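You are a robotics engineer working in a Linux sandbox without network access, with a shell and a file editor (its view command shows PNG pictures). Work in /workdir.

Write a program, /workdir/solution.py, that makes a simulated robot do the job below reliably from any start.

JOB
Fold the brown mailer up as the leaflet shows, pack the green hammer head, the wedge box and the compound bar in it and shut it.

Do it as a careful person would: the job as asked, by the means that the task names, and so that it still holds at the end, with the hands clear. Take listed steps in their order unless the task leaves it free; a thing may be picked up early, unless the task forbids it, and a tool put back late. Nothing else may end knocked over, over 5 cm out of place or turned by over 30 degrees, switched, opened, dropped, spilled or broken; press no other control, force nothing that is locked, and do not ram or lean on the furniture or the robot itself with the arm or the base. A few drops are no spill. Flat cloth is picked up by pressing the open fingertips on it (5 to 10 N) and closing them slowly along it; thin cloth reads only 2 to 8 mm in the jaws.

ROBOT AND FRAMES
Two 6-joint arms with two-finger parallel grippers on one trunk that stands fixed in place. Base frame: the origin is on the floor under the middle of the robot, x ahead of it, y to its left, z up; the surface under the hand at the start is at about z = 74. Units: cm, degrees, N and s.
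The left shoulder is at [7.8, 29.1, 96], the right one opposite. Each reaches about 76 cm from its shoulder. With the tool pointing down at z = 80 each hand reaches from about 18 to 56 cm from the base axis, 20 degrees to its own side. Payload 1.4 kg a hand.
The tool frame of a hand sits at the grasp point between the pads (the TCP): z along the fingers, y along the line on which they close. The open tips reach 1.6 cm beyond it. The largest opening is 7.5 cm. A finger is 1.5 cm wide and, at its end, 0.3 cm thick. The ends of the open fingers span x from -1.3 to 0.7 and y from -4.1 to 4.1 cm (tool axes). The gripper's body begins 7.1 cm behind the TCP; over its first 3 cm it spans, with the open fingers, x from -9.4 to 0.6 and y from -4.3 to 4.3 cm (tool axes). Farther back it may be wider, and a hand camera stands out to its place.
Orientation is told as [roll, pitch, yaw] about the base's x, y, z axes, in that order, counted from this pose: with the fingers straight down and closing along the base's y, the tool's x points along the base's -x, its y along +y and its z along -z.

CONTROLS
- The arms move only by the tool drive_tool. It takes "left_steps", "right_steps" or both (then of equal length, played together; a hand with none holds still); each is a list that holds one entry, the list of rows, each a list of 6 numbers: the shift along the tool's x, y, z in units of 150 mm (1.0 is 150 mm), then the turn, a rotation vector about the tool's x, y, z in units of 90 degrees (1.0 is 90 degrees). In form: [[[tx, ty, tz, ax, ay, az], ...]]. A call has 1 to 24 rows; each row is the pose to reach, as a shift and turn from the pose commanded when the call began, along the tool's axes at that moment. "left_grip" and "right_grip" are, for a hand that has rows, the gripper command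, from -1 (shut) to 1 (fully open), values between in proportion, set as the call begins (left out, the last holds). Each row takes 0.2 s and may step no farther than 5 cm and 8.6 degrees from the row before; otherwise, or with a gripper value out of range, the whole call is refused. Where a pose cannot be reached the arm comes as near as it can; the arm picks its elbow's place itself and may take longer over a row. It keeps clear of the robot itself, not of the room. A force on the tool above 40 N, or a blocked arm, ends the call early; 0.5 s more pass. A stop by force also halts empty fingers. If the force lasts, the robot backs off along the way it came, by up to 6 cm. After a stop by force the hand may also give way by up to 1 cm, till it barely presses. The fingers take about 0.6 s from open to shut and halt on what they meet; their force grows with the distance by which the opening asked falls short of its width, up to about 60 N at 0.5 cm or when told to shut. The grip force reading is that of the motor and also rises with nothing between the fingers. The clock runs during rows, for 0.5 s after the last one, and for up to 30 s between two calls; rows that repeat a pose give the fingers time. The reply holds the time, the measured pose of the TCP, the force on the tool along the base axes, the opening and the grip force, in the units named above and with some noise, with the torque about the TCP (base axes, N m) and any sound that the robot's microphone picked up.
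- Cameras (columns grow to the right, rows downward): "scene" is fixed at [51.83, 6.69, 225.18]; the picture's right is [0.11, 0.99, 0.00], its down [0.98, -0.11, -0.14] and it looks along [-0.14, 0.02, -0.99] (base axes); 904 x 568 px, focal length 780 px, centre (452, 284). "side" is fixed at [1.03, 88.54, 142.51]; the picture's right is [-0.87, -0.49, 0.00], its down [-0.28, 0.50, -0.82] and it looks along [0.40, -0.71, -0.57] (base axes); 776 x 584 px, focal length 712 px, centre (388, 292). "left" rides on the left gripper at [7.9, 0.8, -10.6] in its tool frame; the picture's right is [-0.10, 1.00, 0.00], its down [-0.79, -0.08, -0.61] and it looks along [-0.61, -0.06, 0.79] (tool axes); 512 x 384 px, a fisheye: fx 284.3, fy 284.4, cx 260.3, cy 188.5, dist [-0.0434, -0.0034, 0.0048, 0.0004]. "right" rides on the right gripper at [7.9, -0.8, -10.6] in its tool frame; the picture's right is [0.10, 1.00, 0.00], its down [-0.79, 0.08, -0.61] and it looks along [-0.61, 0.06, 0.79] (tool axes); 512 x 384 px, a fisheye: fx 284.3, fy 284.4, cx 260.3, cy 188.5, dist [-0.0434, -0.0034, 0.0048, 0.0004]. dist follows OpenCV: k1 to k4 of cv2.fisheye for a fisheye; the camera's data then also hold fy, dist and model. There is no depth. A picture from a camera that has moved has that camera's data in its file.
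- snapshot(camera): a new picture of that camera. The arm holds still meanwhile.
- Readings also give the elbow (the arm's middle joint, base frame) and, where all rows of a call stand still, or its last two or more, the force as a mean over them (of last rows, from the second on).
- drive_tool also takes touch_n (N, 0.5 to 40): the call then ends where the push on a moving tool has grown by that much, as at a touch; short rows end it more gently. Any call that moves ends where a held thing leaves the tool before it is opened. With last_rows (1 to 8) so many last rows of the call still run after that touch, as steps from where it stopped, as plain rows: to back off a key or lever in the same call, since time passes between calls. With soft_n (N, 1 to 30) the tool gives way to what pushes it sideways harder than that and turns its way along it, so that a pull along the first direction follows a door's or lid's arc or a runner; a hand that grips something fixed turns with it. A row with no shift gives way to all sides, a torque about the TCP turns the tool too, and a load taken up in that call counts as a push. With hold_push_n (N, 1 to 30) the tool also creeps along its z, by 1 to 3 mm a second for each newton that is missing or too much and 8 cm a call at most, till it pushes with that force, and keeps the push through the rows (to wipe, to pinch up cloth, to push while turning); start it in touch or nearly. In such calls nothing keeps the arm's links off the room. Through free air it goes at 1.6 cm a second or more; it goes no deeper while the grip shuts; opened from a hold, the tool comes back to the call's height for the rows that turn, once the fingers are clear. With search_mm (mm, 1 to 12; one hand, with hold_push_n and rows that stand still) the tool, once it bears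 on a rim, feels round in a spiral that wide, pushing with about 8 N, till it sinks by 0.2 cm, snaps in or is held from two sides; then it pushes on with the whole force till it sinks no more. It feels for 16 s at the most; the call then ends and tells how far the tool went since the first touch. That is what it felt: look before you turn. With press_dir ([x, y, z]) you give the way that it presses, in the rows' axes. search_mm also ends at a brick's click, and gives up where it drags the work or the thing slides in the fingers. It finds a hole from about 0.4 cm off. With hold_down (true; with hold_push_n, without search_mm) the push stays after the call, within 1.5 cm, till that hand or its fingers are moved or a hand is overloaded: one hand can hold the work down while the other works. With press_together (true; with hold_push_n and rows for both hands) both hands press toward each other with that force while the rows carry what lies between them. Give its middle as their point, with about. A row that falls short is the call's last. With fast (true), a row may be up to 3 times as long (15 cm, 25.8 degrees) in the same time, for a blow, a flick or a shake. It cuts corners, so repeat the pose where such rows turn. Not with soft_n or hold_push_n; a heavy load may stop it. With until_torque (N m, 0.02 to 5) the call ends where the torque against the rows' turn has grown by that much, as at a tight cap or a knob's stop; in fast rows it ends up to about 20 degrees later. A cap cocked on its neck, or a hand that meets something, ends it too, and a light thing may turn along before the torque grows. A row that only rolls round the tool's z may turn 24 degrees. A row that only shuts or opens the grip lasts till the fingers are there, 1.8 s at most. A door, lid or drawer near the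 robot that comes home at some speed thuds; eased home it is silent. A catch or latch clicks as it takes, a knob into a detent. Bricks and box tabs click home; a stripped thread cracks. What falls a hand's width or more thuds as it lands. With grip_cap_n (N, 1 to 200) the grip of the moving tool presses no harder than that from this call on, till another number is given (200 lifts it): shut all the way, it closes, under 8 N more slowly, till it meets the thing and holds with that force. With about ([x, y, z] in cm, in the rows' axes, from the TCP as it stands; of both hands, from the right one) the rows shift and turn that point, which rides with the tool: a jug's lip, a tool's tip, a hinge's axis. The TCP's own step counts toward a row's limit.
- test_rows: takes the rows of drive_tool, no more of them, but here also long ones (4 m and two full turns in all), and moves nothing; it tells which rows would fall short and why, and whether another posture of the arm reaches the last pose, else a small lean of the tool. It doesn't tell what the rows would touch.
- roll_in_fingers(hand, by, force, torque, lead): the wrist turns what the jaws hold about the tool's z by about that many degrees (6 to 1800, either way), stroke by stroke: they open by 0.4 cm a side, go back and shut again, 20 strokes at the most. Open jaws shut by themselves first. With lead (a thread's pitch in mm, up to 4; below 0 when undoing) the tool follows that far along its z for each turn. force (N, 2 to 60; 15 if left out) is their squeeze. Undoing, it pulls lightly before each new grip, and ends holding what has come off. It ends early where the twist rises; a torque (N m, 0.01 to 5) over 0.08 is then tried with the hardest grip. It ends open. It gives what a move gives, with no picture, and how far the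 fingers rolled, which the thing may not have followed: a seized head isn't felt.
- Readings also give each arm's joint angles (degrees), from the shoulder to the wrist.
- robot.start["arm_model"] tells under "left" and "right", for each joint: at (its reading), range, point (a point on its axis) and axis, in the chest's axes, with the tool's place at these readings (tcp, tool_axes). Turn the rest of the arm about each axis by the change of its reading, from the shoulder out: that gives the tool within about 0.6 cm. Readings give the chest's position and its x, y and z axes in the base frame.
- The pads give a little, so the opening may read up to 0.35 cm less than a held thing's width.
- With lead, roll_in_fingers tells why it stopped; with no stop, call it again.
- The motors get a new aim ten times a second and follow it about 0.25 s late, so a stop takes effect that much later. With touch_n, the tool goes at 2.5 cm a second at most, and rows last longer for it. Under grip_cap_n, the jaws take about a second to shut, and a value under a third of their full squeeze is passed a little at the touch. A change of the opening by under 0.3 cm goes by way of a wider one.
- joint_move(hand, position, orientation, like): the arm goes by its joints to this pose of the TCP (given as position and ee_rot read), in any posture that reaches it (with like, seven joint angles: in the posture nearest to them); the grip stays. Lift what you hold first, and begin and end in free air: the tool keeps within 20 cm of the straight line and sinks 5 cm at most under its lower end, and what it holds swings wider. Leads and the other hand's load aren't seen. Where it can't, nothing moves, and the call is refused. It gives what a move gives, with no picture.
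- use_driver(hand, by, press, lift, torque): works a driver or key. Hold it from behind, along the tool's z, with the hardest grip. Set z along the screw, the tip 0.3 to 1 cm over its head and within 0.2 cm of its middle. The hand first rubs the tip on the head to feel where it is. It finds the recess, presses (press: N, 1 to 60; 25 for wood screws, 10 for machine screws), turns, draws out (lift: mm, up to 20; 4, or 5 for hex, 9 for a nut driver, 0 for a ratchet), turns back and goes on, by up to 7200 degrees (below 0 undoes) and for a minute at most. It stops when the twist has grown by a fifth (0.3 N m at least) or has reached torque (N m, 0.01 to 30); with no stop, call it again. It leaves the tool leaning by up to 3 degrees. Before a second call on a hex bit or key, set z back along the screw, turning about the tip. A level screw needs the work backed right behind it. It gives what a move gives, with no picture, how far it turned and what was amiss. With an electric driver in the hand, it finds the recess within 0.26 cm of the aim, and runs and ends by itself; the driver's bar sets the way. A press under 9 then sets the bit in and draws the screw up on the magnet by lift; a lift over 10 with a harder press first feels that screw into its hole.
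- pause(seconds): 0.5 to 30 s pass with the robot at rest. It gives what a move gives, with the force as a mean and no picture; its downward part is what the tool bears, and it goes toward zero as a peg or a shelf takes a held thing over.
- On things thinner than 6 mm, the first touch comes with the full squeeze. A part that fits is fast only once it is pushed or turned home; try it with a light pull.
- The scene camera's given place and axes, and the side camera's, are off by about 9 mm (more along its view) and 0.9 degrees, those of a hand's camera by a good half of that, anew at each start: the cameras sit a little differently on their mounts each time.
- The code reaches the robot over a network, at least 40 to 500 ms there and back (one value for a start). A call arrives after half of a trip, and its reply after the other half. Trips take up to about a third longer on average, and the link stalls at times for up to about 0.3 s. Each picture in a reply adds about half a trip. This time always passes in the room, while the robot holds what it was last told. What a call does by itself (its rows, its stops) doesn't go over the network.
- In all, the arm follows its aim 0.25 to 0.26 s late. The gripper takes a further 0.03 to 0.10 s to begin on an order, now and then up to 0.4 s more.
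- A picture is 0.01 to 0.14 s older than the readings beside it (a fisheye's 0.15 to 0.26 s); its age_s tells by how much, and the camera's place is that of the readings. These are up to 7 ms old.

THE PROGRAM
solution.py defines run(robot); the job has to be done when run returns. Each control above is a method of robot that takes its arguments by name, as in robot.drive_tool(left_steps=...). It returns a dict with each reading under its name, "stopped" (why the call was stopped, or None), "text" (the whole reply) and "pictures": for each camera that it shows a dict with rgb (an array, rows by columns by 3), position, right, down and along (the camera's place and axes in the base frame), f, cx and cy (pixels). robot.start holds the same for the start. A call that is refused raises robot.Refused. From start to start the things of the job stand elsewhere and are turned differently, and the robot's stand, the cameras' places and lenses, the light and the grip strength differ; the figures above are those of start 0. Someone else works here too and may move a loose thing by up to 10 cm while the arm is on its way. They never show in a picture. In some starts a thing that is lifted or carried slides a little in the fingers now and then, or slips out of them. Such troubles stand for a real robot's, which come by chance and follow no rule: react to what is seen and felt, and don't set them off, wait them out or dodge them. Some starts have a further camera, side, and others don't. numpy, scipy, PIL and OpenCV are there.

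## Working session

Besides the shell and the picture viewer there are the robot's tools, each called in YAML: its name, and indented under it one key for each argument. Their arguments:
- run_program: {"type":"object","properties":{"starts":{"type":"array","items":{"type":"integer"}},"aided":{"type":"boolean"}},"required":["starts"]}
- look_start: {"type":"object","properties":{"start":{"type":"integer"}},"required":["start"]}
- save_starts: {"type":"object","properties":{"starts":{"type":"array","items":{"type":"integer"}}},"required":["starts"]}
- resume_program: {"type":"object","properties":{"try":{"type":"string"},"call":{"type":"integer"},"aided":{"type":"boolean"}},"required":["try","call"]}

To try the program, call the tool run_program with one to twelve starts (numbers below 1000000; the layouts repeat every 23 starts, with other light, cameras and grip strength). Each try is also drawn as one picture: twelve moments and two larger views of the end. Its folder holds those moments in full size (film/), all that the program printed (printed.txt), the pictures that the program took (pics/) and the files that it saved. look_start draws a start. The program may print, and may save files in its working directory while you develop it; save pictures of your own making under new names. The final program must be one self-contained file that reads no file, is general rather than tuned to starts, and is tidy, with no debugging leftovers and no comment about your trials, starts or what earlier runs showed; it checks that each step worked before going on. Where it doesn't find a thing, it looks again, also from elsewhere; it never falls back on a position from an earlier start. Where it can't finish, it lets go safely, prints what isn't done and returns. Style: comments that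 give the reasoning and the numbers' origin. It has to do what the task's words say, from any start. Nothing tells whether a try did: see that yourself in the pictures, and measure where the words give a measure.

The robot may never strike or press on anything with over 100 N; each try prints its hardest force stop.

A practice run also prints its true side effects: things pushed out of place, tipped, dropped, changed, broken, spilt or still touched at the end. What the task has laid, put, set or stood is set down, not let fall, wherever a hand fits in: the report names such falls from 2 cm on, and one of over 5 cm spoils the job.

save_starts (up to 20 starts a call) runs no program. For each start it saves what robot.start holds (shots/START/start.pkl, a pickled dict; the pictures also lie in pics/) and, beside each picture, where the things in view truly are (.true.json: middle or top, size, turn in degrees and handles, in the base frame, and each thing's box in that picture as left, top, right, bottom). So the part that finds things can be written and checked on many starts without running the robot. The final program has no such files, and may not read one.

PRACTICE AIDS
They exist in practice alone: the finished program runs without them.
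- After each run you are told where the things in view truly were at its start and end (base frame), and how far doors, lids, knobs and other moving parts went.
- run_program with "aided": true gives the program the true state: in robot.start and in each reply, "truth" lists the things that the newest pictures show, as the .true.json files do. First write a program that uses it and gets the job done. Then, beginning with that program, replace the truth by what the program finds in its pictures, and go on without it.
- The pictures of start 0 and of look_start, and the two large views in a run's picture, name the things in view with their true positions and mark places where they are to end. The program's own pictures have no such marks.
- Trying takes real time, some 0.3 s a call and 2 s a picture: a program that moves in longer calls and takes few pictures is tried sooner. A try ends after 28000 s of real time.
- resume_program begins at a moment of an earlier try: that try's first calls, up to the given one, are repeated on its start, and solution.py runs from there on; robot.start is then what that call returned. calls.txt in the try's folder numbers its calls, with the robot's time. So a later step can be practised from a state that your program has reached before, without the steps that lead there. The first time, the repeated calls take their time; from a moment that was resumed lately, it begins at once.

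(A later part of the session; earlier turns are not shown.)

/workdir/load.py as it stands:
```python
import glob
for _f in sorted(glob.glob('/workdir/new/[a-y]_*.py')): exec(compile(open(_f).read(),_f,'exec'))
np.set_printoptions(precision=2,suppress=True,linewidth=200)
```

```bash
cd /workdir && cat new/e_view.py new/f_eyes.py
```

```text
XS, YS = np.arange(-5.0, 95), np.arange(-75.0, 76)
Match = namedtuple("Match", "panel point pixel normal offset quality outer")


class View:
    def __init__(self, name, picture, cast):
        self.name, self.cast = name, cast
        self.given = np.array(picture["position"]), np.stack([picture[k] for k in ("right", "down", "along")], 1)
        self.place, self.axes = self.given
        self.focus = vec(picture["f"], picture.get("fy", picture["f"]))
        self.middle = vec(picture["cx"], picture["cy"])
        self.angles = np.linspace(0, 1.45, 1500)
        self.radii = np.tan(self.angles)
        if picture.get("model") == "fisheye":
            self.radii = self.angles * np.polyval([*picture["dist"][::-1], 1], self.angles ** 2)
        red, green, blue = np.log(cv2.GaussianBlur(np.float32(picture["rgb"]), (0, 0), 0.7) + 4).transpose(2, 0, 1)
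        self.warm = red - blue - np.float32(cast[0])
        self.green = green - (red + blue) / 2 - np.float32(cast[1])
        self.light = (red + green) / 2
        self.card = np.clip(self.warm / 0.4 - 0.35, 0, 1) * (self.green < 0.3) * (self.light > np.log(14))
        self.clear = np.ones_like(self.card)

    def project(self, points):
        d = (points - self.place) @ self.axes
        off = np.hypot(d[..., 0], d[..., 1]) + 1e-9
        radius = np.interp(np.arctan2(off, d[..., 2]), self.angles, self.radii)
        return self.middle + self.focus * d[..., :2] * (radius / off)[..., None]

    def rays(self, pixels):
        d = (pixels - self.middle) / self.focus
        radius = norm(d, axis=1) + 1e-9
        angle = np.interp(radius, self.radii, self.angles)
        return np.c_[d * (np.sin(angle) / radius)[:, None], np.cos(angle)] @ self.axes.T

    def ground(self, pixels, height):
        rays = self.rays(pixels)
        return self.place + rays * (TABLE + height - self.place[2]) / np.minimum(rays[:, 2:], -0.01)

    def hide(self, balls):
        ahead = (balls[:, :3] - self.place) @ self.axes[:, 2]
        far = norm(balls[:, :3] - self.place, axis=1)
        seen = (far > balls[:, 3] + 2.5) & (ahead > 0.15 * far)
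        sizes = self.focus[0] * 1.1 * (balls[seen, 3] + 0.15) / far[seen] + 3
        for centre, size in zip(self.project(balls[seen, :3]), sizes):
            cv2.circle(self.clear, centre.round().astype(int).tolist(), int(size), 0, -1)

    @cached_property
    def vote(self):
        return np.where(self.card > 0.7, 1, -self.clear).astype(np.float32)

    @cached_property
    def coarse(self):
        step = 3 if self.name in SIGN else 2
        return step, np.ascontiguousarray(cv2.blur(self.vote, (3, 3))[::step, ::step])

    def overlap(self, corners):
        step, vote = self.coarse
        shape = np.zeros(vote.shape, np.uint8)
        for outline in np.split(np.int32(self.project(corners) * 16 / step), np.flatnonzero(np.diff(EDGE_PANEL)) + 1):
            cv2.fillPoly(shape, [outline], 1, shift=4)
        return vote[shape > 0].sum() * (step * norm(corners[0] - self.place) / self.focus[0]) ** 2

    def match(self, box, reach):
        R, t = frames(box)
        points, face = posed(box), R[EDGE_PANEL, :, 2]
        out = np.einsum("nij,nj->ni", R[EDGE_PANEL], EDGE_OUT)
        far = norm(points - self.place, axis=1)[:, None]
        across = np.cross(np.cross(out, face), (points - self.place) / far)
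        broadside = norm(across, axis=1)
        across *= (np.sign((across * out).sum(1)) / (broadside + 1e-9))[:, None]
        skin = CARD / 2 * np.sign((across * face).sum(1))[:, None]
        rim, size = points + skin * face, far / self.focus[0]
        hidden = first_hit(R, t, self.place, (points - self.place) / far)[1] < far[:, 0] - 0.25
        behind, depth = first_hit(R, t, self.place, (rim + 2.5 * size * across - self.place) / far)
        outer = np.isinf(depth) & np.isinf(first_hit(R, t, self.place, rim + 5 * size * across - self.place)[1])
        inner = np.isfinite(depth) & (abs((R[behind, :, 2] * face).sum(1)) < 0.9) & (depth > far[:, 0] - 2)
        pixel = self.project(rim)
        normal = self.project(rim + size * across) - pixel
        normal /= norm(normal, axis=1)[:, None] + 1e-9
        keep = ~hidden & (outer | inner) & (broadside > 0.3) & (abs(sample(self.vote, pixel + 3 * normal)) > 0.01)
        pixel, normal, outer = pixel[keep], normal[keep], outer[keep]

        steps = np.arange(-reach - 4, reach + 5)
        line = pixel[:, None] + steps[:, None] * normal[:, None]
        card, light, clear = (sample(image, line) for image in (self.card, self.light, self.clear))
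        slope = np.where(outer[:, None], card[:, 2:-4] - card[:, 4:-2], abs(light[:, 2:-4] - light[:, 4:-2]) * 4)
        before, peak, after = slope[:, :-2], slope[:, 1:-1], slope[:, 2:]
        right = card[:, 2:-6] * np.where(outer[:, None], (1 - card[:, 7:-1]) * clear[:, 7:-1], card[:, 7:-1])
        quality = right * np.clip(peak / 0.4, 0, 1) ** 2 * (peak >= before) * (peak > after)
        best = np.arange(len(pixel)), (quality * np.exp(-(steps[4:-4] / reach) ** 2)).argmax(1)
        offset = steps[4:-4] + np.clip((after - before) / (4 * peak - 2 * before - 2 * after + 1e-6), -0.5, 0.5)
        return Match(EDGE_PANEL[keep], (EDGE_POINT + skin * UP)[keep], pixel + offset[best][:, None] * normal,
                     normal, offset[best], quality[best], outer)

    def misfit(self, box, match):
        return ((self.project(posed(box, match.panel, match.point)) - match.pixel) * match.normal).sum(1)


def sample(image, pixels):
    return ndimage.map_coordinates(image, np.moveaxis(pixels, -1, 0)[::-1], order=1)


def grid(xs, ys, height=0):
    return np.stack(np.broadcast_arrays(xs[:, None], ys, TABLE + height), -1)


def search(vote, xs, ys, shape, radius, rim, yaws):
    step = xs[1] - xs[0]
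    span, border = np.arange(-int(radius / step), int(radius / step) + 1) * step, 2 * round(rim / step) + 1
    found = []
    for yaw in yaws:
        u, v, _ = np.moveaxis(grid(span, span) @ turn(UP, yaw), -1, 0)
        inside = np.float32(shape(u, v))
        pattern = 2 * inside - cv2.dilate(inside, cv2.getStructuringElement(cv2.MORPH_ELLIPSE, (border, border)))
        score = cv2.filter2D(np.float32(vote), -1, pattern / (pattern * inside).sum(), borderType=cv2.BORDER_CONSTANT)
        i, j = np.unravel_index(score.argmax(), score.shape)
        found.append((score[i, j], xs[i], ys[j], float(yaw)))
    return max(found)


def search_blank(views, yaws):
    vote = sum(sample(view.vote, view.project(grid(XS, YS))) for view in views) / len(views)
    score, x, y, yaw = search(vote, XS, YS, lambda u, v: panel_at(u, v) < 255, 34, 2, yaws)
    return score, {**FLAT, "x": x, "y": y, "yaw": yaw}


def search_thing(views, thing, xs, ys, free):
    def shape(u, v):
        return np.clip(np.minimum(thing.length / 2 - abs(u), thing.width / 2 - abs(v)) / 0.6 + 0.5, 0, 1)

    votes, seen = 0, 0.1
    for view in views:
        pixels = view.project(grid(xs, ys, 0.7 * thing.height))
        warm, green, light, clear = (sample(image, pixels) for image in (view.warm, view.green, view.light, view.clear))
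        blur = 4 / (xs[1] - xs[0])
        bright = light - cv2.GaussianBlur(light * clear, (0, 0), blur) / (cv2.GaussianBlur(clear, (0, 0), blur) + 1e-6)
        votes, seen = votes + clear * thing.tint(warm, green, bright), seen + clear
    vote = ndimage.grey_closing(votes / seen, round(1.3 / (xs[1] - xs[0]))) * sample(free, (grid(xs, ys) - (XS[0], YS[0], 0))[..., 1::-1])
    return search(cv2.GaussianBlur(vote, (0, 0), 1), xs, ys, shape, 6, 1, range(0, 180, 3))


def fit_outline(views, box, doubt):
    def score(trial):
        corners = posed(trial)
        strain = sum(abs(trial[k] - first[k]) / doubt[k] for k in doubt)
        return sum(view.overlap(corners) for view in views) - 2 * strain

    first = box
    best = score(box)
    for scale in (1, 0.4, 0.15):
        better = True
        while better:
            better = False
            for key, sign in product(doubt, (scale, -scale)):
                trial = {**box, key: box[key] + sign * doubt[key]}
                value = score(trial)
                if value > best:
                    best, box, better = value, trial, True
    return box


def fit_edges(views, box, doubt, reaches=(6, 4, 3), expected=None):
    keys, scale = list(doubt), np.array(list(doubt.values()), float)
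    expected = expected or box
    for reach in reaches:
        matches = [view.match(box, reach) for view in views]

        def misfit(trial):
            return np.concatenate([view.misfit(trial, match) for view, match in zip(views, matches)])

        error = misfit(box)
        trust = np.concatenate([m.quality * np.where(m.outer, 1, 0.3) for m in matches])
        J = np.stack([(misfit({**box, k: box[k] + 0.01 * doubt[k]}) - error) / 0.01 for k in keys], 1)
        strain = np.array([box[k] - expected[k] for k in keys]) / scale
        change = np.zeros(len(keys))
        for width in reach * vec(0.6, 0.4, 0.3, 0.25, 0.25):
            weight = 0.2 * trust / (1 + ((error + J @ change) / width) ** 2) ** 2
            change = -np.linalg.solve(J.T * weight @ J + np.eye(len(keys)), J.T * weight @ error + strain)
        box = {**box, **{k: box[k] + d for k, d in zip(keys, change * scale)}}
    return box


def agreement(views, box, reach=3):
    matches = [view.match(box, reach) for view in views]
    return (np.concatenate([m.panel for m in matches]),
            np.concatenate([m.quality * np.exp(-(m.offset / reach * 1.3) ** 2) for m in matches]),
            np.concatenate([m.outer for m in matches]))


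Sighting = namedtuple("Sighting", "view place axes placing")
LEANS = [(0, 0, -90), (0, 30, -90), (5, 25, -160), (32, 20, -150), (55, 0, -90), (25, -15, -45),
         (55, 0, 0), (30, 30, 0), (25, 5, 40), (0, 0, 0), (40, 10, -10)]
ARM_DOUBT = vec(2, 2, 2, 2, 2, 2, 1, 1, 1, 1, 1)
POSE = dict(x=2, y=2, yaw=4)


class Eyes(Rig):
    def __init__(self, robot):
        super().__init__(robot)
        pictures = robot.start["pictures"]
        self.fixed = [name for name in pictures if name not in SIGN]
        self.mount = {name: np.zeros(6) for name in pictures}
        self.cast = dict.fromkeys(pictures, vec(-0.12, 0.01))
        self.seat = {}
        for h in SIGN:
            (p, R), (c, C) = self.reading(h), View(h, pictures[h], self.cast[h]).given
            self.seat[h] = R.T @ (c - p), R.T @ C
        self.sightings, self.placings = [], []
        self.box = dict(FLAT)

    @property
    def centre(self):
        return vec(self.box["x"], self.box["y"], TABLE)

    def locate(self, view):
        c, C = view.given
        if view.name in SIGN:
            offset, axes = self.seat[view.name]
            p, R = self.arm[view.name].real(c - C @ axes.T @ offset, C @ axes.T)
            c, C = p + R @ offset, R @ axes
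        view.place, view.axes = c + C @ self.mount[view.name][:3], C @ spin(self.mount[view.name][3:])

    def shoot(self, *cameras):
        views = [View(name, self.robot.snapshot(camera=name)["pictures"][name], self.cast[name]) for name in cameras]
        for view in views:
            self.locate(view)
            view.hide(np.vstack([self.balls(h) for h in SIGN]))
        return views

    def park(self, *hands):
        for h in hands:
            way = Way(vec(34, 30 * SIGN[h], 96), mirrored(h, grip(30, 14)))
            if norm(self.aim[h].place - way.place) > 0.1:
                self.jump(h, way)

    def balance(self, view, box):
        span = np.arange(-30.0, 31)
        spots = grid(span, span, -TABLE)[panel_at(span[:, None], span) < 255]
        pixels = view.project(posed(box, np.zeros(len(spots), int), spots))
        pixels = pixels[sample(view.card * view.clear, pixels) > 0.3]
        if len(pixels) > 300:
            self.cast[view.name] = view.cast + [np.median(sample(view.warm, pixels)) - 0.65, np.median(sample(view.green, pixels)) - 0.055]

    def sight(self, view):
        box = search_blank([view], self.box["yaw"] + np.arange(-9, 10, 3))[1]
        box = fit_edges([view], box, dict(x=3, y=3, z=2, roll=5, pitch=5, yaw=5), (16, 10, 6, 4, 3, 3) if view.name in SIGN else (6, 4, 3, 3))
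        match = view.match(box, 3)
        found = match.point[(match.quality > 0.3) & (abs(match.offset) < 1.2)]
        if len(found) > 85 and np.linalg.eigvalsh(np.cov(found[:, :2].T))[0] > 36:
            R, t = (part[0] for part in frames(box))
            self.sightings.append(Sighting(view, R.T @ (view.place - t), R.T @ view.axes, len(self.placings) - 1))
            self.balance(view, box)

    def adjust(self):
        def misfit(numbers):
            fixes, mounts, placings = np.split(numbers * scale, [22, 22 + 6 * len(self.mount)])
            for h, fix in zip(SIGN, fixes.reshape(2, 11)):
                self.arm[h].fix = fix
            self.mount, self.placings = dict(zip(self.mount, mounts.reshape(-1, 6))), list(placings.reshape(-1, 3))
            errors = [numbers[:-placings.size]]
            for view, place, axes, placing in self.sightings:
                self.locate(view)
                x, y, yaw = self.placings[placing]
                place, axes = vec(x, y, TABLE + CARD / 2) + turn(UP, yaw) @ place, turn(UP, yaw) @ axes
                lever = 14 * UP if view.name in SIGN else (vec(x, y, TABLE) - place) @ axes
                errors += [(place - view.place + (axes - view.axes) @ lever) / 0.08, cv2.Rodrigues(axes @ view.axes.T)[0].ravel() / RAD / 0.25]
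            return np.concatenate(errors)

        scale = np.r_[ARM_DOUBT, ARM_DOUBT, np.repeat([0.5 if name in SIGN else 0.9 for name in self.mount], 6), np.ones(3 * len(self.placings))]
        numbers = np.concatenate([*(arm.fix for arm in self.arm.values()), *self.mount.values(), *self.placings]) / scale
        for _ in range(3):
            error = misfit(numbers)
            J = np.stack([(misfit(numbers + nudge) - error) / 0.01 for nudge in 0.01 * np.eye(len(numbers))], 1)
            weight, priors = np.ones(len(error)), len(error) - 6 * len(self.sightings)
            for _ in range(12):
                change = -np.linalg.solve(J.T * weight @ J + 1e-6 * np.eye(len(numbers)), J.T * weight @ error)
                strays = ((error + J @ change)[priors:].reshape(-1, 6) ** 2).sum(1)
                weight[priors:] = np.repeat(1 / (1 + strays / 12), 6)
            numbers = numbers + change
        misfit(numbers)
        self.box.update(zip(POSE, self.placings[-1]))
        return strays

    def viewpoint(self, h, R):
        tips = np.array(list(product(range(24, 52, 3), SIGN[h] * np.arange(-9, 36, 3), (84, 89, 94))))
        rays = (posed(self.box)[::8] - tips[:, None]) @ R + TIP[h] - self.seat[h][0]
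        forward, aside = (np.degrees(np.arctan2(-rays[..., k], rays[..., 2])) for k in (0, 1))
        worth = ((forward > 3) & (forward < 36 + abs(aside) / 2) & (abs(aside) < 48)).mean(1) - 0.012 * tips[:, 2] - 0.002 * abs(aside.mean(1))
        other = self.balls(OTHER[h])
        for tip in tips[np.argsort(-worth)[:150]]:
            if leeway(h, tip, R) > 3:
                balls = posture(h, tip, R, self.opening(h))
                if gap(balls, other) > 4 and (balls[:, 0] + balls[:, 3]).max() < 52:
                    return Way(tip, R)

    def find_blank(self):
        self.park(*SIGN)
        views = self.shoot(*self.fixed, *SIGN)
        box = search_blank(views, range(-180, 180, 4))[1]
        self.box = fit_edges(views, box, POSE, (10, 6, 4, 3))
        return views

    def calibrate(self, leans):
        for _ in range(3):
            known = len(self.sightings)
            views = self.find_blank()
            self.placings.append([self.box[k] for k in POSE])
            for view in views:
                self.sight(view)
            for h in SIGN:
                for lean in leans:
                    if way := self.viewpoint(h, mirrored(h, grip(*lean))):
                        self.jump(h, way)
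                        self.sight(*self.shoot(h))
                self.park(h)
            before, after = (fit_edges(some, self.box, POSE, (10, 6, 3)) for some in (views[:len(self.fixed)], self.shoot(*self.fixed)))
            if max(abs(before[k] - after[k]) for k in POSE) > 0.4:
                del self.sightings[known:]
                continue
            good = [s.view.name for s, stray in zip(self.sightings, self.adjust()) if stray < 40]
            self.note("calibrated", len(self.sightings), *map(good.count, self.mount))
            self.trusted = [name for name in self.mount if name in good]
            if min(map(good.count, SIGN)) >= 5:
                return
        raise Trouble("the hand cameras do not find the flat mailer")
```

```bash
cd /workdir && cat new/g_layout.py dev2.py mk.py rv.py dry2.py; ls new runs | head -100
```

```text
Thing = namedtuple("Thing", "length width height slot tint")
THINGS = {"green hammer head": Thing(7.2, 2.2, 2.2, -4.9, lambda warm, green, bright: (green > 0.28) & (warm < 0.7)),
          "wedge box": Thing(6, 4, 1.8, -0.3, lambda warm, green, bright: np.maximum(warm > 1.05, 0.65 * (warm > 0.2))),
          "compound bar": Thing(7.5, 3.2, 1.8, 4.7, lambda warm, green, bright: (abs(warm - 0.28) < 0.2) & (bright > 0.05))}
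Grasp = namedtuple("Grasp", "hand spot twist pitch roll")
SPOTS = [vec(s * u, v, CARD) for s in (1, -1) for u, v in ((21, 0), (14, 0), (12.5, 9.5), (12.5, -9.5), (3, -10), (5, 0), (3, 12), (3, 20), (11, 20), (4, 27))]


def bearing(h, spot):
    return heading(spot - FOOT[h])


def clasp(grasp, up=0, back=0, step=2.5):
    h, spot, twist, pitch, roll = grasp
    R = turn(UP, bearing(h, spot) + twist - 90) @ turn(V, roll) @ grip(0, pitch)
    return Way(spot + (up + 0.4 + 2.5 * abs(sin(roll))) * UP - back * R[:, 2], R, step=step)


def poke(h, spot):
    lean = np.clip((norm((spot - FOOT[h])[:2]) - 40) * 1.6, 0, 45)
    return turn(UP, bearing(h, spot) - 90) @ grip(0, lean, -90 + SIGN[h] * np.interp(spot[0], [24, 34], [-45, 0]))


class Arranger(Eyes):
    def survey(self):
        views = [sighting.view for sighting in self.sightings]
        cells, seen, bare = grid(XS, YS), 0, 0
        for view in views:
            pixels = view.project(cells)
            weight = sample(view.clear, pixels) * ((view.place[2] - TABLE) / norm(cells - view.place, axis=2)) ** 2
            seen, bare = seen + weight, bare + weight * (abs(sample(view.warm, pixels) + 0.09) < 0.22)
        bare = ndimage.binary_opening(bare > 0.45 * seen + 0.01, np.ones((4, 4)))
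        under = (cells - self.centre) @ turn(UP, self.box["yaw"])
        covered = ndimage.binary_dilation(panel_at(under[..., 0], under[..., 1]) < 255, iterations=2)
        patches = ndimage.label(bare | covered)[0]
        bare &= patches == np.bincount(patches[bare]).argmax()
        table = cv2.fillConvexPoly(np.uint8(bare), cv2.convexHull(cv2.findNonZero(np.uint8(bare))), 1) > 0
        self.edge = XS[table[:, abs(YS) < 20].all(1)].min()
        self.brink = cells[ndimage.binary_dilation(table) & ~table]
        taken = ndimage.binary_opening(~bare & ~covered & (seen > 0.05) & (XS[:, None] > self.edge + 12), np.ones((9, 9))) & table
        self.obstacles, self.free = cells[taken], np.float32(table & ~ndimage.binary_dilation(taken, iterations=3))
        self.things = {}
        for name in THINGS:
            self.seek(name, views)

    def clearance(self, points):
        return cdist(points[:, :2], self.obstacles[:, :2]).min(initial=99)

    def seek(self, name, views=()):
        views = list(views)
        for h, x, y in [(None, 0, 0), *((h, x, y * SIGN[h]) for x, y in ((34, 42), (50, 28), (34, 8)) for h in SIGN)]:
            if h:
                self.jump(h, Way(vec(x, y, 97), mirrored(h, grip(0, x / 2 - 12))))
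                views = self.shoot(h)
                self.park(h)
            elif not views:
                self.park(*SIGN)
                views = self.shoot(*self.fixed, *SIGN)
            score, x, y, yaw = search_thing(views, THINGS[name], np.arange(10, 80, 0.4), np.arange(-68, 68, 0.4), self.free)
            self.note("seek", name, h, score, x, y, yaw)
            if score > 0.4:
                self.things[name] = vec(x, y, TABLE), yaw
                return
        raise Trouble(f"the {name} is nowhere to be seen")

    def best_grasp(self, spot, yaw, pitches):
        best, top = None, -np.inf
        for h, end, pitch, roll in product(SIGN, (0, 180), pitches, (0, -8, 8, -16, 16, -24, 24)):
            grasp = Grasp(h, spot, wrap(yaw + end - bearing(h, spot)), pitch, roll)
            room = min(leeway(h, *way[:2]) for way in (clasp(grasp), clasp(grasp, 4), clasp(grasp, back=9)))
            worth = min(room, 4) - abs(roll) / 4 - abs(pitch - 22) / 30 - abs(grasp.twist) / 100 + SIGN[h] * spot[1] / 2
            if room > 1.2 and worth > top and self.clearance(hand_balls(*clasp(grasp)[:2], 7)) > 2:
                best, top = grasp, worth
        return best

    def holds(self, h, name):
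        return -0.6 < self.opening(h) - THINGS[name].width < 0.45

    def pick(self, name, pitches):
        thing, span = THINGS[name], np.arange(-15, 15, 0.25)
        for _ in range(4):
            spot, yaw = self.things[name]
            grasp = self.best_grasp(spot, yaw, pitches)
            require(grasp, f"no hand can take the {name} as it lies")
            h = grasp.hand
            self.park(OTHER[h])
            self.jump(h, clasp(grasp, back=9))
            self.move({h: []}, width=7.5, rest=1)
            score, x, y, turned = search_thing(self.shoot(h), thing, spot[0] + span, spot[1] + span, self.free)
            self.note("close", name, score, x, y, turned)
            if score < 0.5:
                self.seek(name)
                continue
            self.things[name] = vec(x, y, TABLE), turned
            change = wrap(2 * (turned - yaw)) / 2
            if norm((x, y) - spot[:2]) < 1.5 and abs(change) < 12:
                grasp = grasp._replace(spot=vec(x, y, TABLE), twist=grasp.twist + change)
                self.move({h: [clasp(grasp, 2.8)]}, width=thing.width + 2.6)
                self.move({h: [clasp(grasp, step=0.6)]})
                self.move({h: []}, width=0, rest=5, grip_cap_n=40)
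                self.note("got", self.opening(h))
                require(self.holds(h, name), f"the fingers closed to {self.opening(h)} cm on the {name}")
                return grasp
        raise Trouble(f"the {name} is not where it was seen")

    def put(self, h, name, way):
        self.move({h: [way._replace(step=0.6)]})
        kept = self.holds(h, name)
        self.move({h: []}, width=THINGS[name].width + 1.2, rest=2, grip_cap_n=200)
        self.move({h: [Way(way.place + 9 * UP, way.axes)]})
        require(kept, f"the {name} left the fingers")

    def aside(self, spot, yaw):
        return abs(spot[1]) > 41.5 and (grasp := self.best_grasp(spot, yaw, [25])) and not grasp.roll

    def set_aside(self, name):
        def worth(goal):
            spot = goal.spot
            crowd = min(norm(spot - other) for key, (other, _) in self.things.items() if key != name)
            room = min(crowd - 11, cdist([spot], self.brink).min() - 5, self.clearance(spot[None]) - 9, cdist([spot], card).min() - 6)
            return 10 * min(room, 0) - abs(abs(spot[1]) - 46) - abs(spot[0] - 40) / 3 - abs(goal.twist) / 20

        if self.aside(*self.things[name]):
            return
        grasp, card = self.pick(name, (-25, -10, 5, 15, 25, 33, 40)), posed(self.box)
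        h = grasp.hand
        spots = grid(np.arange(34.0, 58, 2), SIGN[h] * np.arange(43, 54, 1.5)).reshape(-1, 3)
        goals = [Grasp(h, spot, twist, grasp.pitch, 0) for spot in spots for twist in (0, -40, 40, -75, 75)]
        for goal in [*sorted(goals, key=worth, reverse=True), grasp]:
            course = [clasp(Grasp(h, *(a + (b - a) * t for a, b in zip(grasp[1:], goal[1:]))), 3.3) for t in np.linspace(0, 1, 7)]
            if min(leeway(h, *way[:2]) for way in [*course, clasp(goal), clasp(goal, 9)]) > 1:
                if self.aside(goal.spot, bearing(h, goal.spot) + goal.twist):
                    break
        self.move({h: course})
        self.things[name] = goal.spot, bearing(h, goal.spot) + goal.twist
        self.put(h, name, clasp(goal))

    def course(self, first, last, step=10):
        count = int(max(abs(last[2] - first[2]) / step, norm((last - first)[:2]) * 3 / step)) + 2
        return np.linspace(first, last, count)

    def stroke(self, goal):
        def ways(h, spot, poses):
            places = [vec(x, y, TABLE) + turn(UP, yaw) @ spot for x, y, yaw in poses]
            return [Way(place, poke(h, place), step=1.5) for place in places]

        now = vec(*(self.box[k] for k in POSE))
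        for share in vec(1, 0.6, 0.3) / np.ceil(abs(goal[2] - now[2]) / 60 + 1e-6):
            poses = self.course(now, now + share * (goal - now))
            usable = {h: [(spot, [posture(h, *way[:2], 0) for way in path]) for spot in SPOTS
                          for path in [ways(h, spot, poses[[0, len(poses) // 2, -1]])]
                          if all(way.place[0] > self.edge + 3 and leeway(h, way.place + z * UP, way.axes) > 1.5 for way in path for z in (0, 6))]
                      for h in SIGN}
            pairs = [(min(4, *map(gap, a, b), self.clearance(np.vstack(a + b)[::5]) - 2), norm(p - q), p, q) for (p, a), (q, b) in product(*usable.values())]
            pairs = [pair for pair in pairs if pair[0] > 2 and pair[1] > 14]
            if pairs:
                break
        else:
            raise Trouble("the hands cannot reach the mailer to slide it")
        paths = {h: ways(h, spot, poses) for h, spot in zip(SIGN, max(pairs, key=lambda pair: pair[0] + pair[1] / 15)[2:])}
        self.park(*SIGN)
        for h, path in paths.items():
            self.jump(h, Way(path[0].place + 6 * UP, path[0].axes))
        self.move({h: [Way(path[0].place + UP, path[0].axes), path[0]._replace(step=0.4), path[0]._replace(wrench=np.r_[-4 * UP, ZERO])]
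                   for h, path in paths.items()}, width=0)
        self.move({h: [way._replace(wrench=np.r_[2.5 * unit(pull) - 5 * UP, ZERO]) for way, pull in zip(path, np.gradient([way.place for way in path], axis=0))]
                   for h, path in paths.items()})
        self.move({h: [path[-1], Way(path[-1].place + 6 * UP, path[-1].axes)] for h, path in paths.items()})
        self.find_blank()
        self.note("stroke", poses[-1])

    def lay_out(self, goal):
        def worth(stops):
            poses = np.vstack([self.course(a, b) for a, b in zip([now, *stops], stops)])
            room = min(self.clearance(EDGE_POINT[::6] @ turn(UP, yaw).T + (x, y, 0)) for x, y, yaw in poses[1:])
            return min(room, 4) - 0.4 * len(stops) - (abs(np.diff(poses, axis=0)) @ (0.02, 0.02, 0.01)).sum()

        now, routes = vec(*(self.box[k] for k in POSE)), []
        for by in (goal[2] - now[2]) % 360 - vec(0, 360):
            end = vec(*goal[:2], now[2] + by)
            routes.append([end])
            for x, y in product(max(34, self.edge + 13) + vec(0, 4), (-4, -9)):
                routes += [[vec(x, y, now[2]), end], [vec(x, y, now[2]), vec(x, y, end[2]), end]]
        route = max(routes, key=worth)
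        self.note("route", route, worth(route))
        for stop in route:
            for _ in range(8):
                self.box["yaw"] = now[2] = now[2] + wrap(self.box["yaw"] - now[2])
                if norm(self.centre[:2] - stop[:2]) < 1.6 and abs(now[2] - stop[2]) < 5:
                    break
                self.stroke(stop)
            else:
                raise Trouble("the mailer does not follow the fingertips")


import pickle, traceback
np.set_printoptions(precision=1, suppress=True, linewidth=200, legacy='1.25')
NOTES = []; _print = print
LONG = {'front wall': 'front', 'back wall': 'back', 'lid': 'lid', 'tuck flap': 'flap'}
for _s in SIGN:
    LONG.update({f'{_s} {a}': f'{_s} {b}' for a, b in (('front ear', 'front ear'), ('back ear', 'back ear'), ('outer wall', 'wall'), ('wall top', 'rim'), ('inner wall', 'liner'), ('lid wing', 'wing'))})
def brief(n): return n[:2] if ' ' not in n else n[0].upper() + {'wall': 'w', 'rim': 'r', 'liner': 'l', 'wing': 'g', 'front ear': 'fe', 'back ear': 'be'}[n.split(' ', 1)[1]]
class Spy:
    def __init__(s, robot): s.r = robot; s.start = robot.start; s.Refused = robot.Refused; s.log = []; s.true = dict(FLAT); s.items = {}; s.pics = []; s.fresh = set()
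    def __getattr__(s, name):
        def f(**kw):
            try: r = getattr(s.r, name)(**kw)
            except s.Refused as e: print('   REFUSED', name, str(e)[:200]); raise
            s.log.append((name, kw, {k: v for k, v in r.items() if k != 'pictures'}))
            for l in r['text'].split('\n'):
                if l and not l.startswith(('left_', 'right_', 'chest', 'clock', 'taken')) and 'joints allow' not in l and 'stops so far' not in l: print('   >>', l[:160])
            if name == 'snapshot':
                s.pics.append(r['pictures'][kw['camera']])
                for t in r.get('truth', ()):
                    if t['name'] == 'brown mailer': s.true.update(x=t['centre'][0], y=t['centre'][1], z=t['centre'][2] - 74.1, yaw=t['yaw'], tilt=t['tilt']); s.fresh.add('x')
                    elif 'mailer' not in t['name']: s.items[t['name']] = (*t['centre'], t['yaw'], t['tilt'])
                    elif 'now' in t and t['name'][13:] in LONG: s.true[LONG[t['name'][13:]]] = t['now']; s.fresh.add(LONG[t['name'][13:]])
            return r
        return f
class Dev(BASE):
    def __init__(s, robot):
        super().__init__(robot); s.shots = []; s.shown = {}; s.states = []
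    def shoot(s, *cameras):
        s.robot.fresh = set(); views = super().shoot(*cameras)
        pics = [{**p, 'rgb': cv2.imencode('.png', np.asarray(p['rgb'], np.uint8))[1]} for p in s.robot.pics[-len(cameras):]] if KEEP else [{**p, 'rgb': None} for p in s.robot.pics[-len(cameras):]]
        s.robot.pics = []
        s.shots.append(dict(tag='/'.join(f.name for f in traceback.extract_stack()[-5:-1]), clock=s.last['clock'], call=len(s.robot.log), cams=cameras, pics=pics, poses=[(v.place, v.axes, v.cast) for v in views],
                            balls=np.vstack([s.balls(h) for h in SIGN]), box=dict(s.box), true=dict(s.robot.true), fresh=s.robot.fresh, items=dict(s.robot.items)))
        return views
    def gauge(s):
        T = s.robot.true; G = s.G; p = G[0] + turn(UP, G[2]) @ (vec(T['x'], T['y'], 0) - G[1])
        return {**{k: T[k] for k in NAMES[1:]}, 'x': p[0], 'y': p[1], 'yaw': T['yaw'] + G[2]}
    def calibrate(s, leans):
        super().calibrate(leans); T = s.robot.true
        s.turns = getattr(s, 'turns', []) + [wrap(s.box['yaw'] - T['yaw'])]
        s.G = s.centre, vec(T['x'], T['y'], 0), np.mean(s.turns)
    def see(s, **expected):
        s.box.update(expected); s.shoot(*s.fixed, *SIGN); s.shots[-1].update(expected=expected, gauge=s.gauge())
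        s.box.update({k: v for k, v in s.gauge().items() if k in POSE or k in s.robot.fresh}); s.note('SEE', traceback.extract_stack()[-2].name)
    def note(s, *a):
        if a[-1] in ('left', 'right') if isinstance(a[-1], str) else 0: a = *a[:-1], s.lag(a[-1]), s.opening(a[-1])
        T = s.robot.true; ch = {k: T[k] for k in NAMES[1:] if abs(T[k] - s.shown.get(k, 0)) > 2}; s.shown.update(ch)
        print(' ', *[round(float(x), 2) if isinstance(x, (float, np.floating)) else x for x in a], '| t%.0f' % s.last['clock'], '%g %g %g' % (T['x'], T['y'], T['yaw']) * (a[0] in ('SEE', 'stroke')), *['%s=%.0f' % (brief(k), v) for k, v in ch.items()])
    def save(s):
        pickle.dump(dict(shots=s.shots, states=s.states, **{k: getattr(s, k, None) for k in ('placings', 'trusted', 'mount', 'cast', 'obstacles', 'brink', 'free', 'edge', 'things')}, fix={h: s.arm[h].fix for h in SIGN}), open('shots.pkl', 'wb'))
KEEP = False
def run(robot):
    global print
    print = lambda *a: NOTES.append(' '.join(map(str, a)))
    spy = Spy(robot); d = Dev(spy)
    try: exp(d)
    except Exception as e: print('FAIL', repr(e)[:200], [(f.name, f.lineno) for f in traceback.extract_tb(e.__traceback__)][2:])
    finally: open('notes.txt', 'w').write('\n'.join(NOTES) + '\n'); _print(NOTES[-1]); d.save(); pickle.dump(spy.log, open('log.pkl', 'wb'))
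import sys,glob
open('solution.py','w').write(''.join(open(f).read() for f in sorted(glob.glob('new/[a-y]_*.py')))+'\nBASE=%s\n'%sys.argv[1]+open('dev2.py').read()+'\nL,R="left","right"\ndef exp(d):\n    %s\n'%sys.argv[2])
from tools import *
exec(open('/workdir/load.py').read())
class Run:
    def __init__(s,name):
        s.dir=sorted(glob.glob('/workdir/runs/'+name))[0];s.__dict__.update(pickle.load(open(s.dir+'/shots.pkl','rb')))
        files=sorted(glob.glob(s.dir+'/pics/*.png'),key=lambda f:int(f.split('/')[-1].split('_')[0]));n=sum(len(x['cams']) for x in s.shots);files=files[len(files)-n:]
        for x in s.shots:
            x['files']=[files.pop(0) for c in x['cams']];assert all(f.endswith(c+'.png') for f,c in zip(x['files'],x['cams']))
    def views(s,i):
        x=s.shots[i];out=[]
        for c,p,f,(pl,ax,cast) in zip(x['cams'],x['pics'],x['files'],x['poses']):
            rgb=cv2.imread(f)[...,::-1];v=View(c,{**p,'rgb':rgb},cast);v.rgb=rgb;v.place,v.axes=pl,ax;v.hide(x['balls']);out.append(v)
        return out
def sheet(ims,n,size=(400,300)):
    ims=[cv2.resize(np.ascontiguousarray(i),size,interpolation=cv2.INTER_AREA) for i in ims]
    while len(ims)%n: ims.append(ims[0]*0)
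    cv2.imwrite('/workdir/v/a.png',np.vstack([np.hstack(ims[i:i+n]) for i in range(0,len(ims),n)])[...,::-1])
"""python3 dry2.py 'body' [c=..] [yaw=..] [load=] [save=] : new code on the stand-in"""
import sys,time,twin,pickle,traceback
exec(open('load.py').read());BASE=Folder;exec(open('dev2.py').read())
o=dict(a.split('=') for a in sys.argv[2:]);load=o.pop('load',None);save=o.pop('save',None);view=o.pop('view','-40,-60,45');sl=o.pop('sl','0:0')
t=pickle.load(open('v/%s.pkl'%load,'rb')) if load else twin.Twin(**{k:eval(v) for k,v in o.items()})
t.start=t.reply();SAG[:]=0;TIP['left'][2]=TIP['right'][2]=1.55;L,R='left','right';ims=[]
class T(Folder):
    def __init__(s):
        Rig.__init__(s,t);s.box=dict(FLAT);s.shown={};s.obstacles=np.zeros((0,3));s.see()
    def true(s):
        b={}
        for x in t.snapshot('side')['truth']:
            if x['name']=='brown mailer': b.update(x=x['centre'][0],y=x['centre'][1],yaw=x['yaw'])
            elif 'now' in x: b[LONG[x['name'][13:]]]=x['now']
        return b
    def see(s,*a,**k): s.box.update(s.true());s.note('SEE',traceback.extract_stack()[-2].name)
    def note(s,*a):
        b=s.true();ch={k:v for k,v in b.items() if abs(v-s.shown.get(k,0))>(2 if k in NAMES else .4)};s.shown.update(ch)
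        if isinstance(a[-1],str) and a[-1] in SIGN: a=*a[:-1],s.lag(a[-1]),s.opening(a[-1])
        print(*a,*['%s=%.0f'%(brief(k),v) for k,v in ch.items()],'::',t.report());ims.append((a[0],t.d.qpos.copy(),s.centre))
d=T();t0=time.time()
try: exec(sys.argv[1])
except Exception as e: print('FAIL',repr(e)[:150],[(f.name,f.lineno) for f in traceback.extract_tb(e.__traceback__)][2:]);d.see()
if save: pickle.dump(t,open('v/%s.pkl'%save,'wb'))
out=[]
for tag,q,cen in eval('ims[%s]'%sl):
    for e in view.split('/'):
        im=t.draw(q,cen+eval(e),cen+[2,0,9]);cv2.putText(im,tag,(4,16),0,.5,(255,255,0),1,cv2.LINE_AA);out.append(im)
while len(out)%4: out.append(out[0]*0)
if out: cv2.imwrite('v/a.png',np.vstack([np.hstack(out[i:i+4]) for i in range(0,len(out),4)])[...,::-1])
print('real %.0f s'%(time.time()-t0))
new:
a_kin.py
b_body.py
c_arm.py
d_card.py
e_view.py
f_eyes.py
g_layout.py
h_fold.py

runs:
003_start6
004_start18
004_start6
004_start7
005_start6
006_start6
007_start6
008_start6
009_start6
010_start6
011_start6
012_start7
013_start18
013_start6
013_start7
014_start18
015_start18
015_start6
016_start18
017_start18
018_start18
018_start6
019_start18
020_start18
021_start18
021_start6
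022_start18
022_start6
023_start18
023_start6
024_start18
025_start18
026_start18
027_start18
028_start18
029_start18
030_start18
031_start18
032_start18
033_start18
034_start18
035_start18
036_start18
037_start18
038_start18
039_start18
040_start18
041_start18
042_start18
043_start18
044_start18
045_start18
046_start18
047_start18
048_start18
049_start1
049_start11
049_start12
049_start16
049_start17
049_start2
050_start0
050_start1
050_start10
050_start11
050_start12
050_start19
050_start21
050_start3
050_start4
050_start9
```

```bash
cd /workdir && for s in 0 1 4 ; do echo "=== $s"; cat runs/050_start$s/notes.txt | cut -c1-170; done
```

```text
=== 0
  calibrated 25 1 6 11 1 | t36 
  seek green hammer head None 0.34 30.4 44.0 0.0 | t36 
  seek green hammer head left 0.67 30.0 43.6 27.0 | t40 
  seek wedge box None 0.56 34.4 -13.2 117.0 | t40 
  seek compound bar None 0.54 35.6 -35.2 117.0 | t40 
  close green hammer head 0.84 29.75 43.35 24.0 | t44 
  got 2.2 | t49 
  close wedge box 0.58 34.9 -13.7 123.0 | t59 
  got 3.96 | t64 
  close compound bar 0.82 36.1 -35.2 123.0 | t76 
  got 3.13 | t81 
  route [array([ 38.,  -3., -98.])] 2.84 | t90 
  stroke [ 38.  -3. -98.] | t103 36.5 0.8 -105
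  stroke [ 38.  -3. -98.] | t113 37.3 -2 -101
  calibrated 39 2 11 17 2 | t134 
  nip [-0.3  0.2  0.9] 5.4 | t146 
  nip [-0.4  0.   0.9] 5.33 | t156 
  SEE front_wall | t159 37.3 -2.1 -101
   >> right hand out of reach, approached as far as the arm can: row 5 (row 5: the arm would meet the robot's body; short by 0.8 cm and 10.0 degrees)
FAIL Trouble('a pose was out of reach') [('job', 1418), ('fold', 1421), ('front_wall', 1056), ('go', 951), ('move', 322), ('call', 284)]
=== 1
  calibrated 24 1 11 10 1 | t43 
  seek green hammer head None 0.57 33.2 12.4 60.0 | t43 
  seek wedge box None 0.64 32.0 -34.8 90.0 | t43 
  seek compound bar None 0.47 40.0 -49.2 0.0 | t43 
  close green hammer head 0.83 33.2 12.15 57.0 | t49 
  got 2.16 | t55 
  close wedge box 0.51 38.0 -47.3 96.0 | t69 
  close wedge box 0.4 41.25 -49.05 162.0 | t71 
  seek wedge box None 0.65 32.0 -34.8 90.0 | t73 
  close wedge box 0.51 32.25 -33.55 84.0 | t77 
  got 0.01 | t84 
TROUBLE the fingers closed to 0.01 cm on the wedge box
  seek wedge box None 0.64 27.2 -28.8 90.0 | t89 
  close wedge box 0.5 26.95 -29.55 78.0 | t93 
  close wedge box 0.7 26.7 -30.3 78.0 | t96 
  got 3.94 | t102 
  route [array([ 38.,  -3., -98.])] -1.54 | t112 
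  stroke [ 42.5 -10.1 -59.2] | t127 41 -12.5 -49
  stroke [ 38.  -3. -98.] | t142 34.8 -5.2 -82
  stroke [ 38.  -3. -98.] | t154 35.9 -3.5 -91
  stroke [ 38.  -3. -98.] | t166 36.9 -3.1 -96
  calibrated 38 2 17 16 2 | t191 
  nip [-0.1  0.2  0.6] 5.44 | t204 
  nip [-0.2  0.4  0.4] 6.33 | t214 
  SEE front_wall | t217 36.8 -3 -95 fr=11
   >> right hand out of reach, approached as far as the arm can: row 2 (row 2: the arm would meet the robot's body; short by 1.3 cm and 0.0 degrees)
FAIL Trouble('a pose was out of reach') [('job', 1418), ('fold', 1421), ('front_wall', 1060), ('go', 951), ('move', 322), ('call', 284)]
=== 4
  calibrated 24 0 12 10 1 | t39 
  seek green hammer head None 0.5 42.4 20.8 66.0 | t39 
  seek wedge box None 0.55 28.8 -40.4 117.0 | t39 
  seek compound bar None 0.62 47.6 -36.0 153.0 | t39 
  close green hammer head 0.8 42.15 21.3 54.0 | t44 
  close green hammer head 0.8 42.15 21.3 54.0 | t46 
  got 2.2 | t52 
  close wedge box 0.7 29.8 -42.4 129.0 | t63 
  close wedge box 0.78 29.8 -42.15 129.0 | t66 
  got 3.93 | t71 
  close compound bar 0.79 48.1 -36.0 150.0 | t80 
  got 0.0 | t86 
TROUBLE the fingers closed to 0.0 cm on the compound bar
  seek compound bar None 0.7 34.8 -64.8 105.0 | t91 
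  route [array([ 38.,  -3., -98.])] 0.06 | t91 
  stroke [ 38.  -3. -98.] | t105 36.1 -5 -96
  stroke [ 38.  -3. -98.] | t116 37.6 -3.7 -97
  calibrated 38 1 18 16 2 | t138 
  nip [-0.1  0.1  0.6] 5.48 | t151 
  nip [-0.2  0.3  0.4] 6.33 | t161 
  SEE front_wall | t164 37.4 -3.6 -97 fr=10
  down [-0.1  1.5  0. ] 6.03 | t174 
  hooked [-0.2  0.9  0.2] 6.06 | t176 
  up [-0.1 -1.5 -0.7] 6.03 | t178 
  SEE front_wall | t187 37.8 -3.7 -96 fr=57
  over [ 0.2 -0.1  0. ] 0.18 | t196 
  SEE fold | t199 37.4 -3.7 -110 fr=84
  under [-0.6 -0.2 -0.1] 0.01 | t205 
  SEE back_wall | t208 37.7 -3 -109 fr=65 ba=2
  up [0.  0.1 0.4] 0.01 | t219 
  SEE back_wall | t221 38 -2.7 -105 ba=48 li=3
  slid [-0.  -0.3  0.4] 0.01 | t237 
  over [-0.3  0.  -0.4] 0.01 | t243 
  SEE crease_back | t252 36.4 -2.2 -110 li=0
  SEE fold | t264 40.5 -1.6 -90
  SEE ears | t272 40.5 -1.6 -90 fr=86 ba=69
  ear0 [ 0.1 -0.3 -0.2] 0.01 | t276 
  ear [ 0.1 -0.4 -0.2] 0.01 | t286 
  eared [-0.1  0.3  0.3] 0.01 | t289 
  ear0 [0.  0.  0.1] 0.01 | t293 
  ear [-0.   0.2  0.2] 0.01 | t302 
  eared [0.  0.2 0.2] 0.01 | t305 
  SEE sides | t310 40.8 -1.5 -90 Lfe=80
  SEE ears | t318 40.8 -1.5 -90 ba=66 Lbe=75
  ear0 [ 0.2 -0.2 -0.1] 0.0 | t322 
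  ear [-0.  -0.4 -0.2] 0.0 | t332 
  eared [0.  0.2 0.3] 0.0 | t335 
  ear0 [0.1 0.  0.1] 0.0 | t339 
  ear [0.  0.2 0.2] 0.0 | t348 
  eared [0.1 0.3 0.5] 0.0 | t351 
  SEE sides | t353 40.3 0.3 -90 Rfe=80 Rbe=75
  under [-0.1  0.1  0.3] 0.0 | t358 
  up [ 0.4  0.2 -0. ] 6.84 | t364 
  half [-0.3  0.3  0.3] 6.85 | t367 
  eased [-0.2  0.  -0.1] 0.21 | t368 
  let go [-0.3  0.4  0.3] 6.84 | t370 
  propped [-0.1  0.1  0.3] 0.0 | t375 
  front [-0.2  0.1 -0. ] 0.2 | t385 
  level [-0.9  0.6  0.9] 6.84 | t387 
  down [-0.1  0.7  0.6] 4.17 | t391 
  shut [-0.1  0.5  0. ] 0.82 | t393 
FAIL TypeError("'dict' object is not callable") [('job', 1418), ('fold', 1431), ('sides', 1222), ('sides2', 1235), ('lock_side', 1185)]
```

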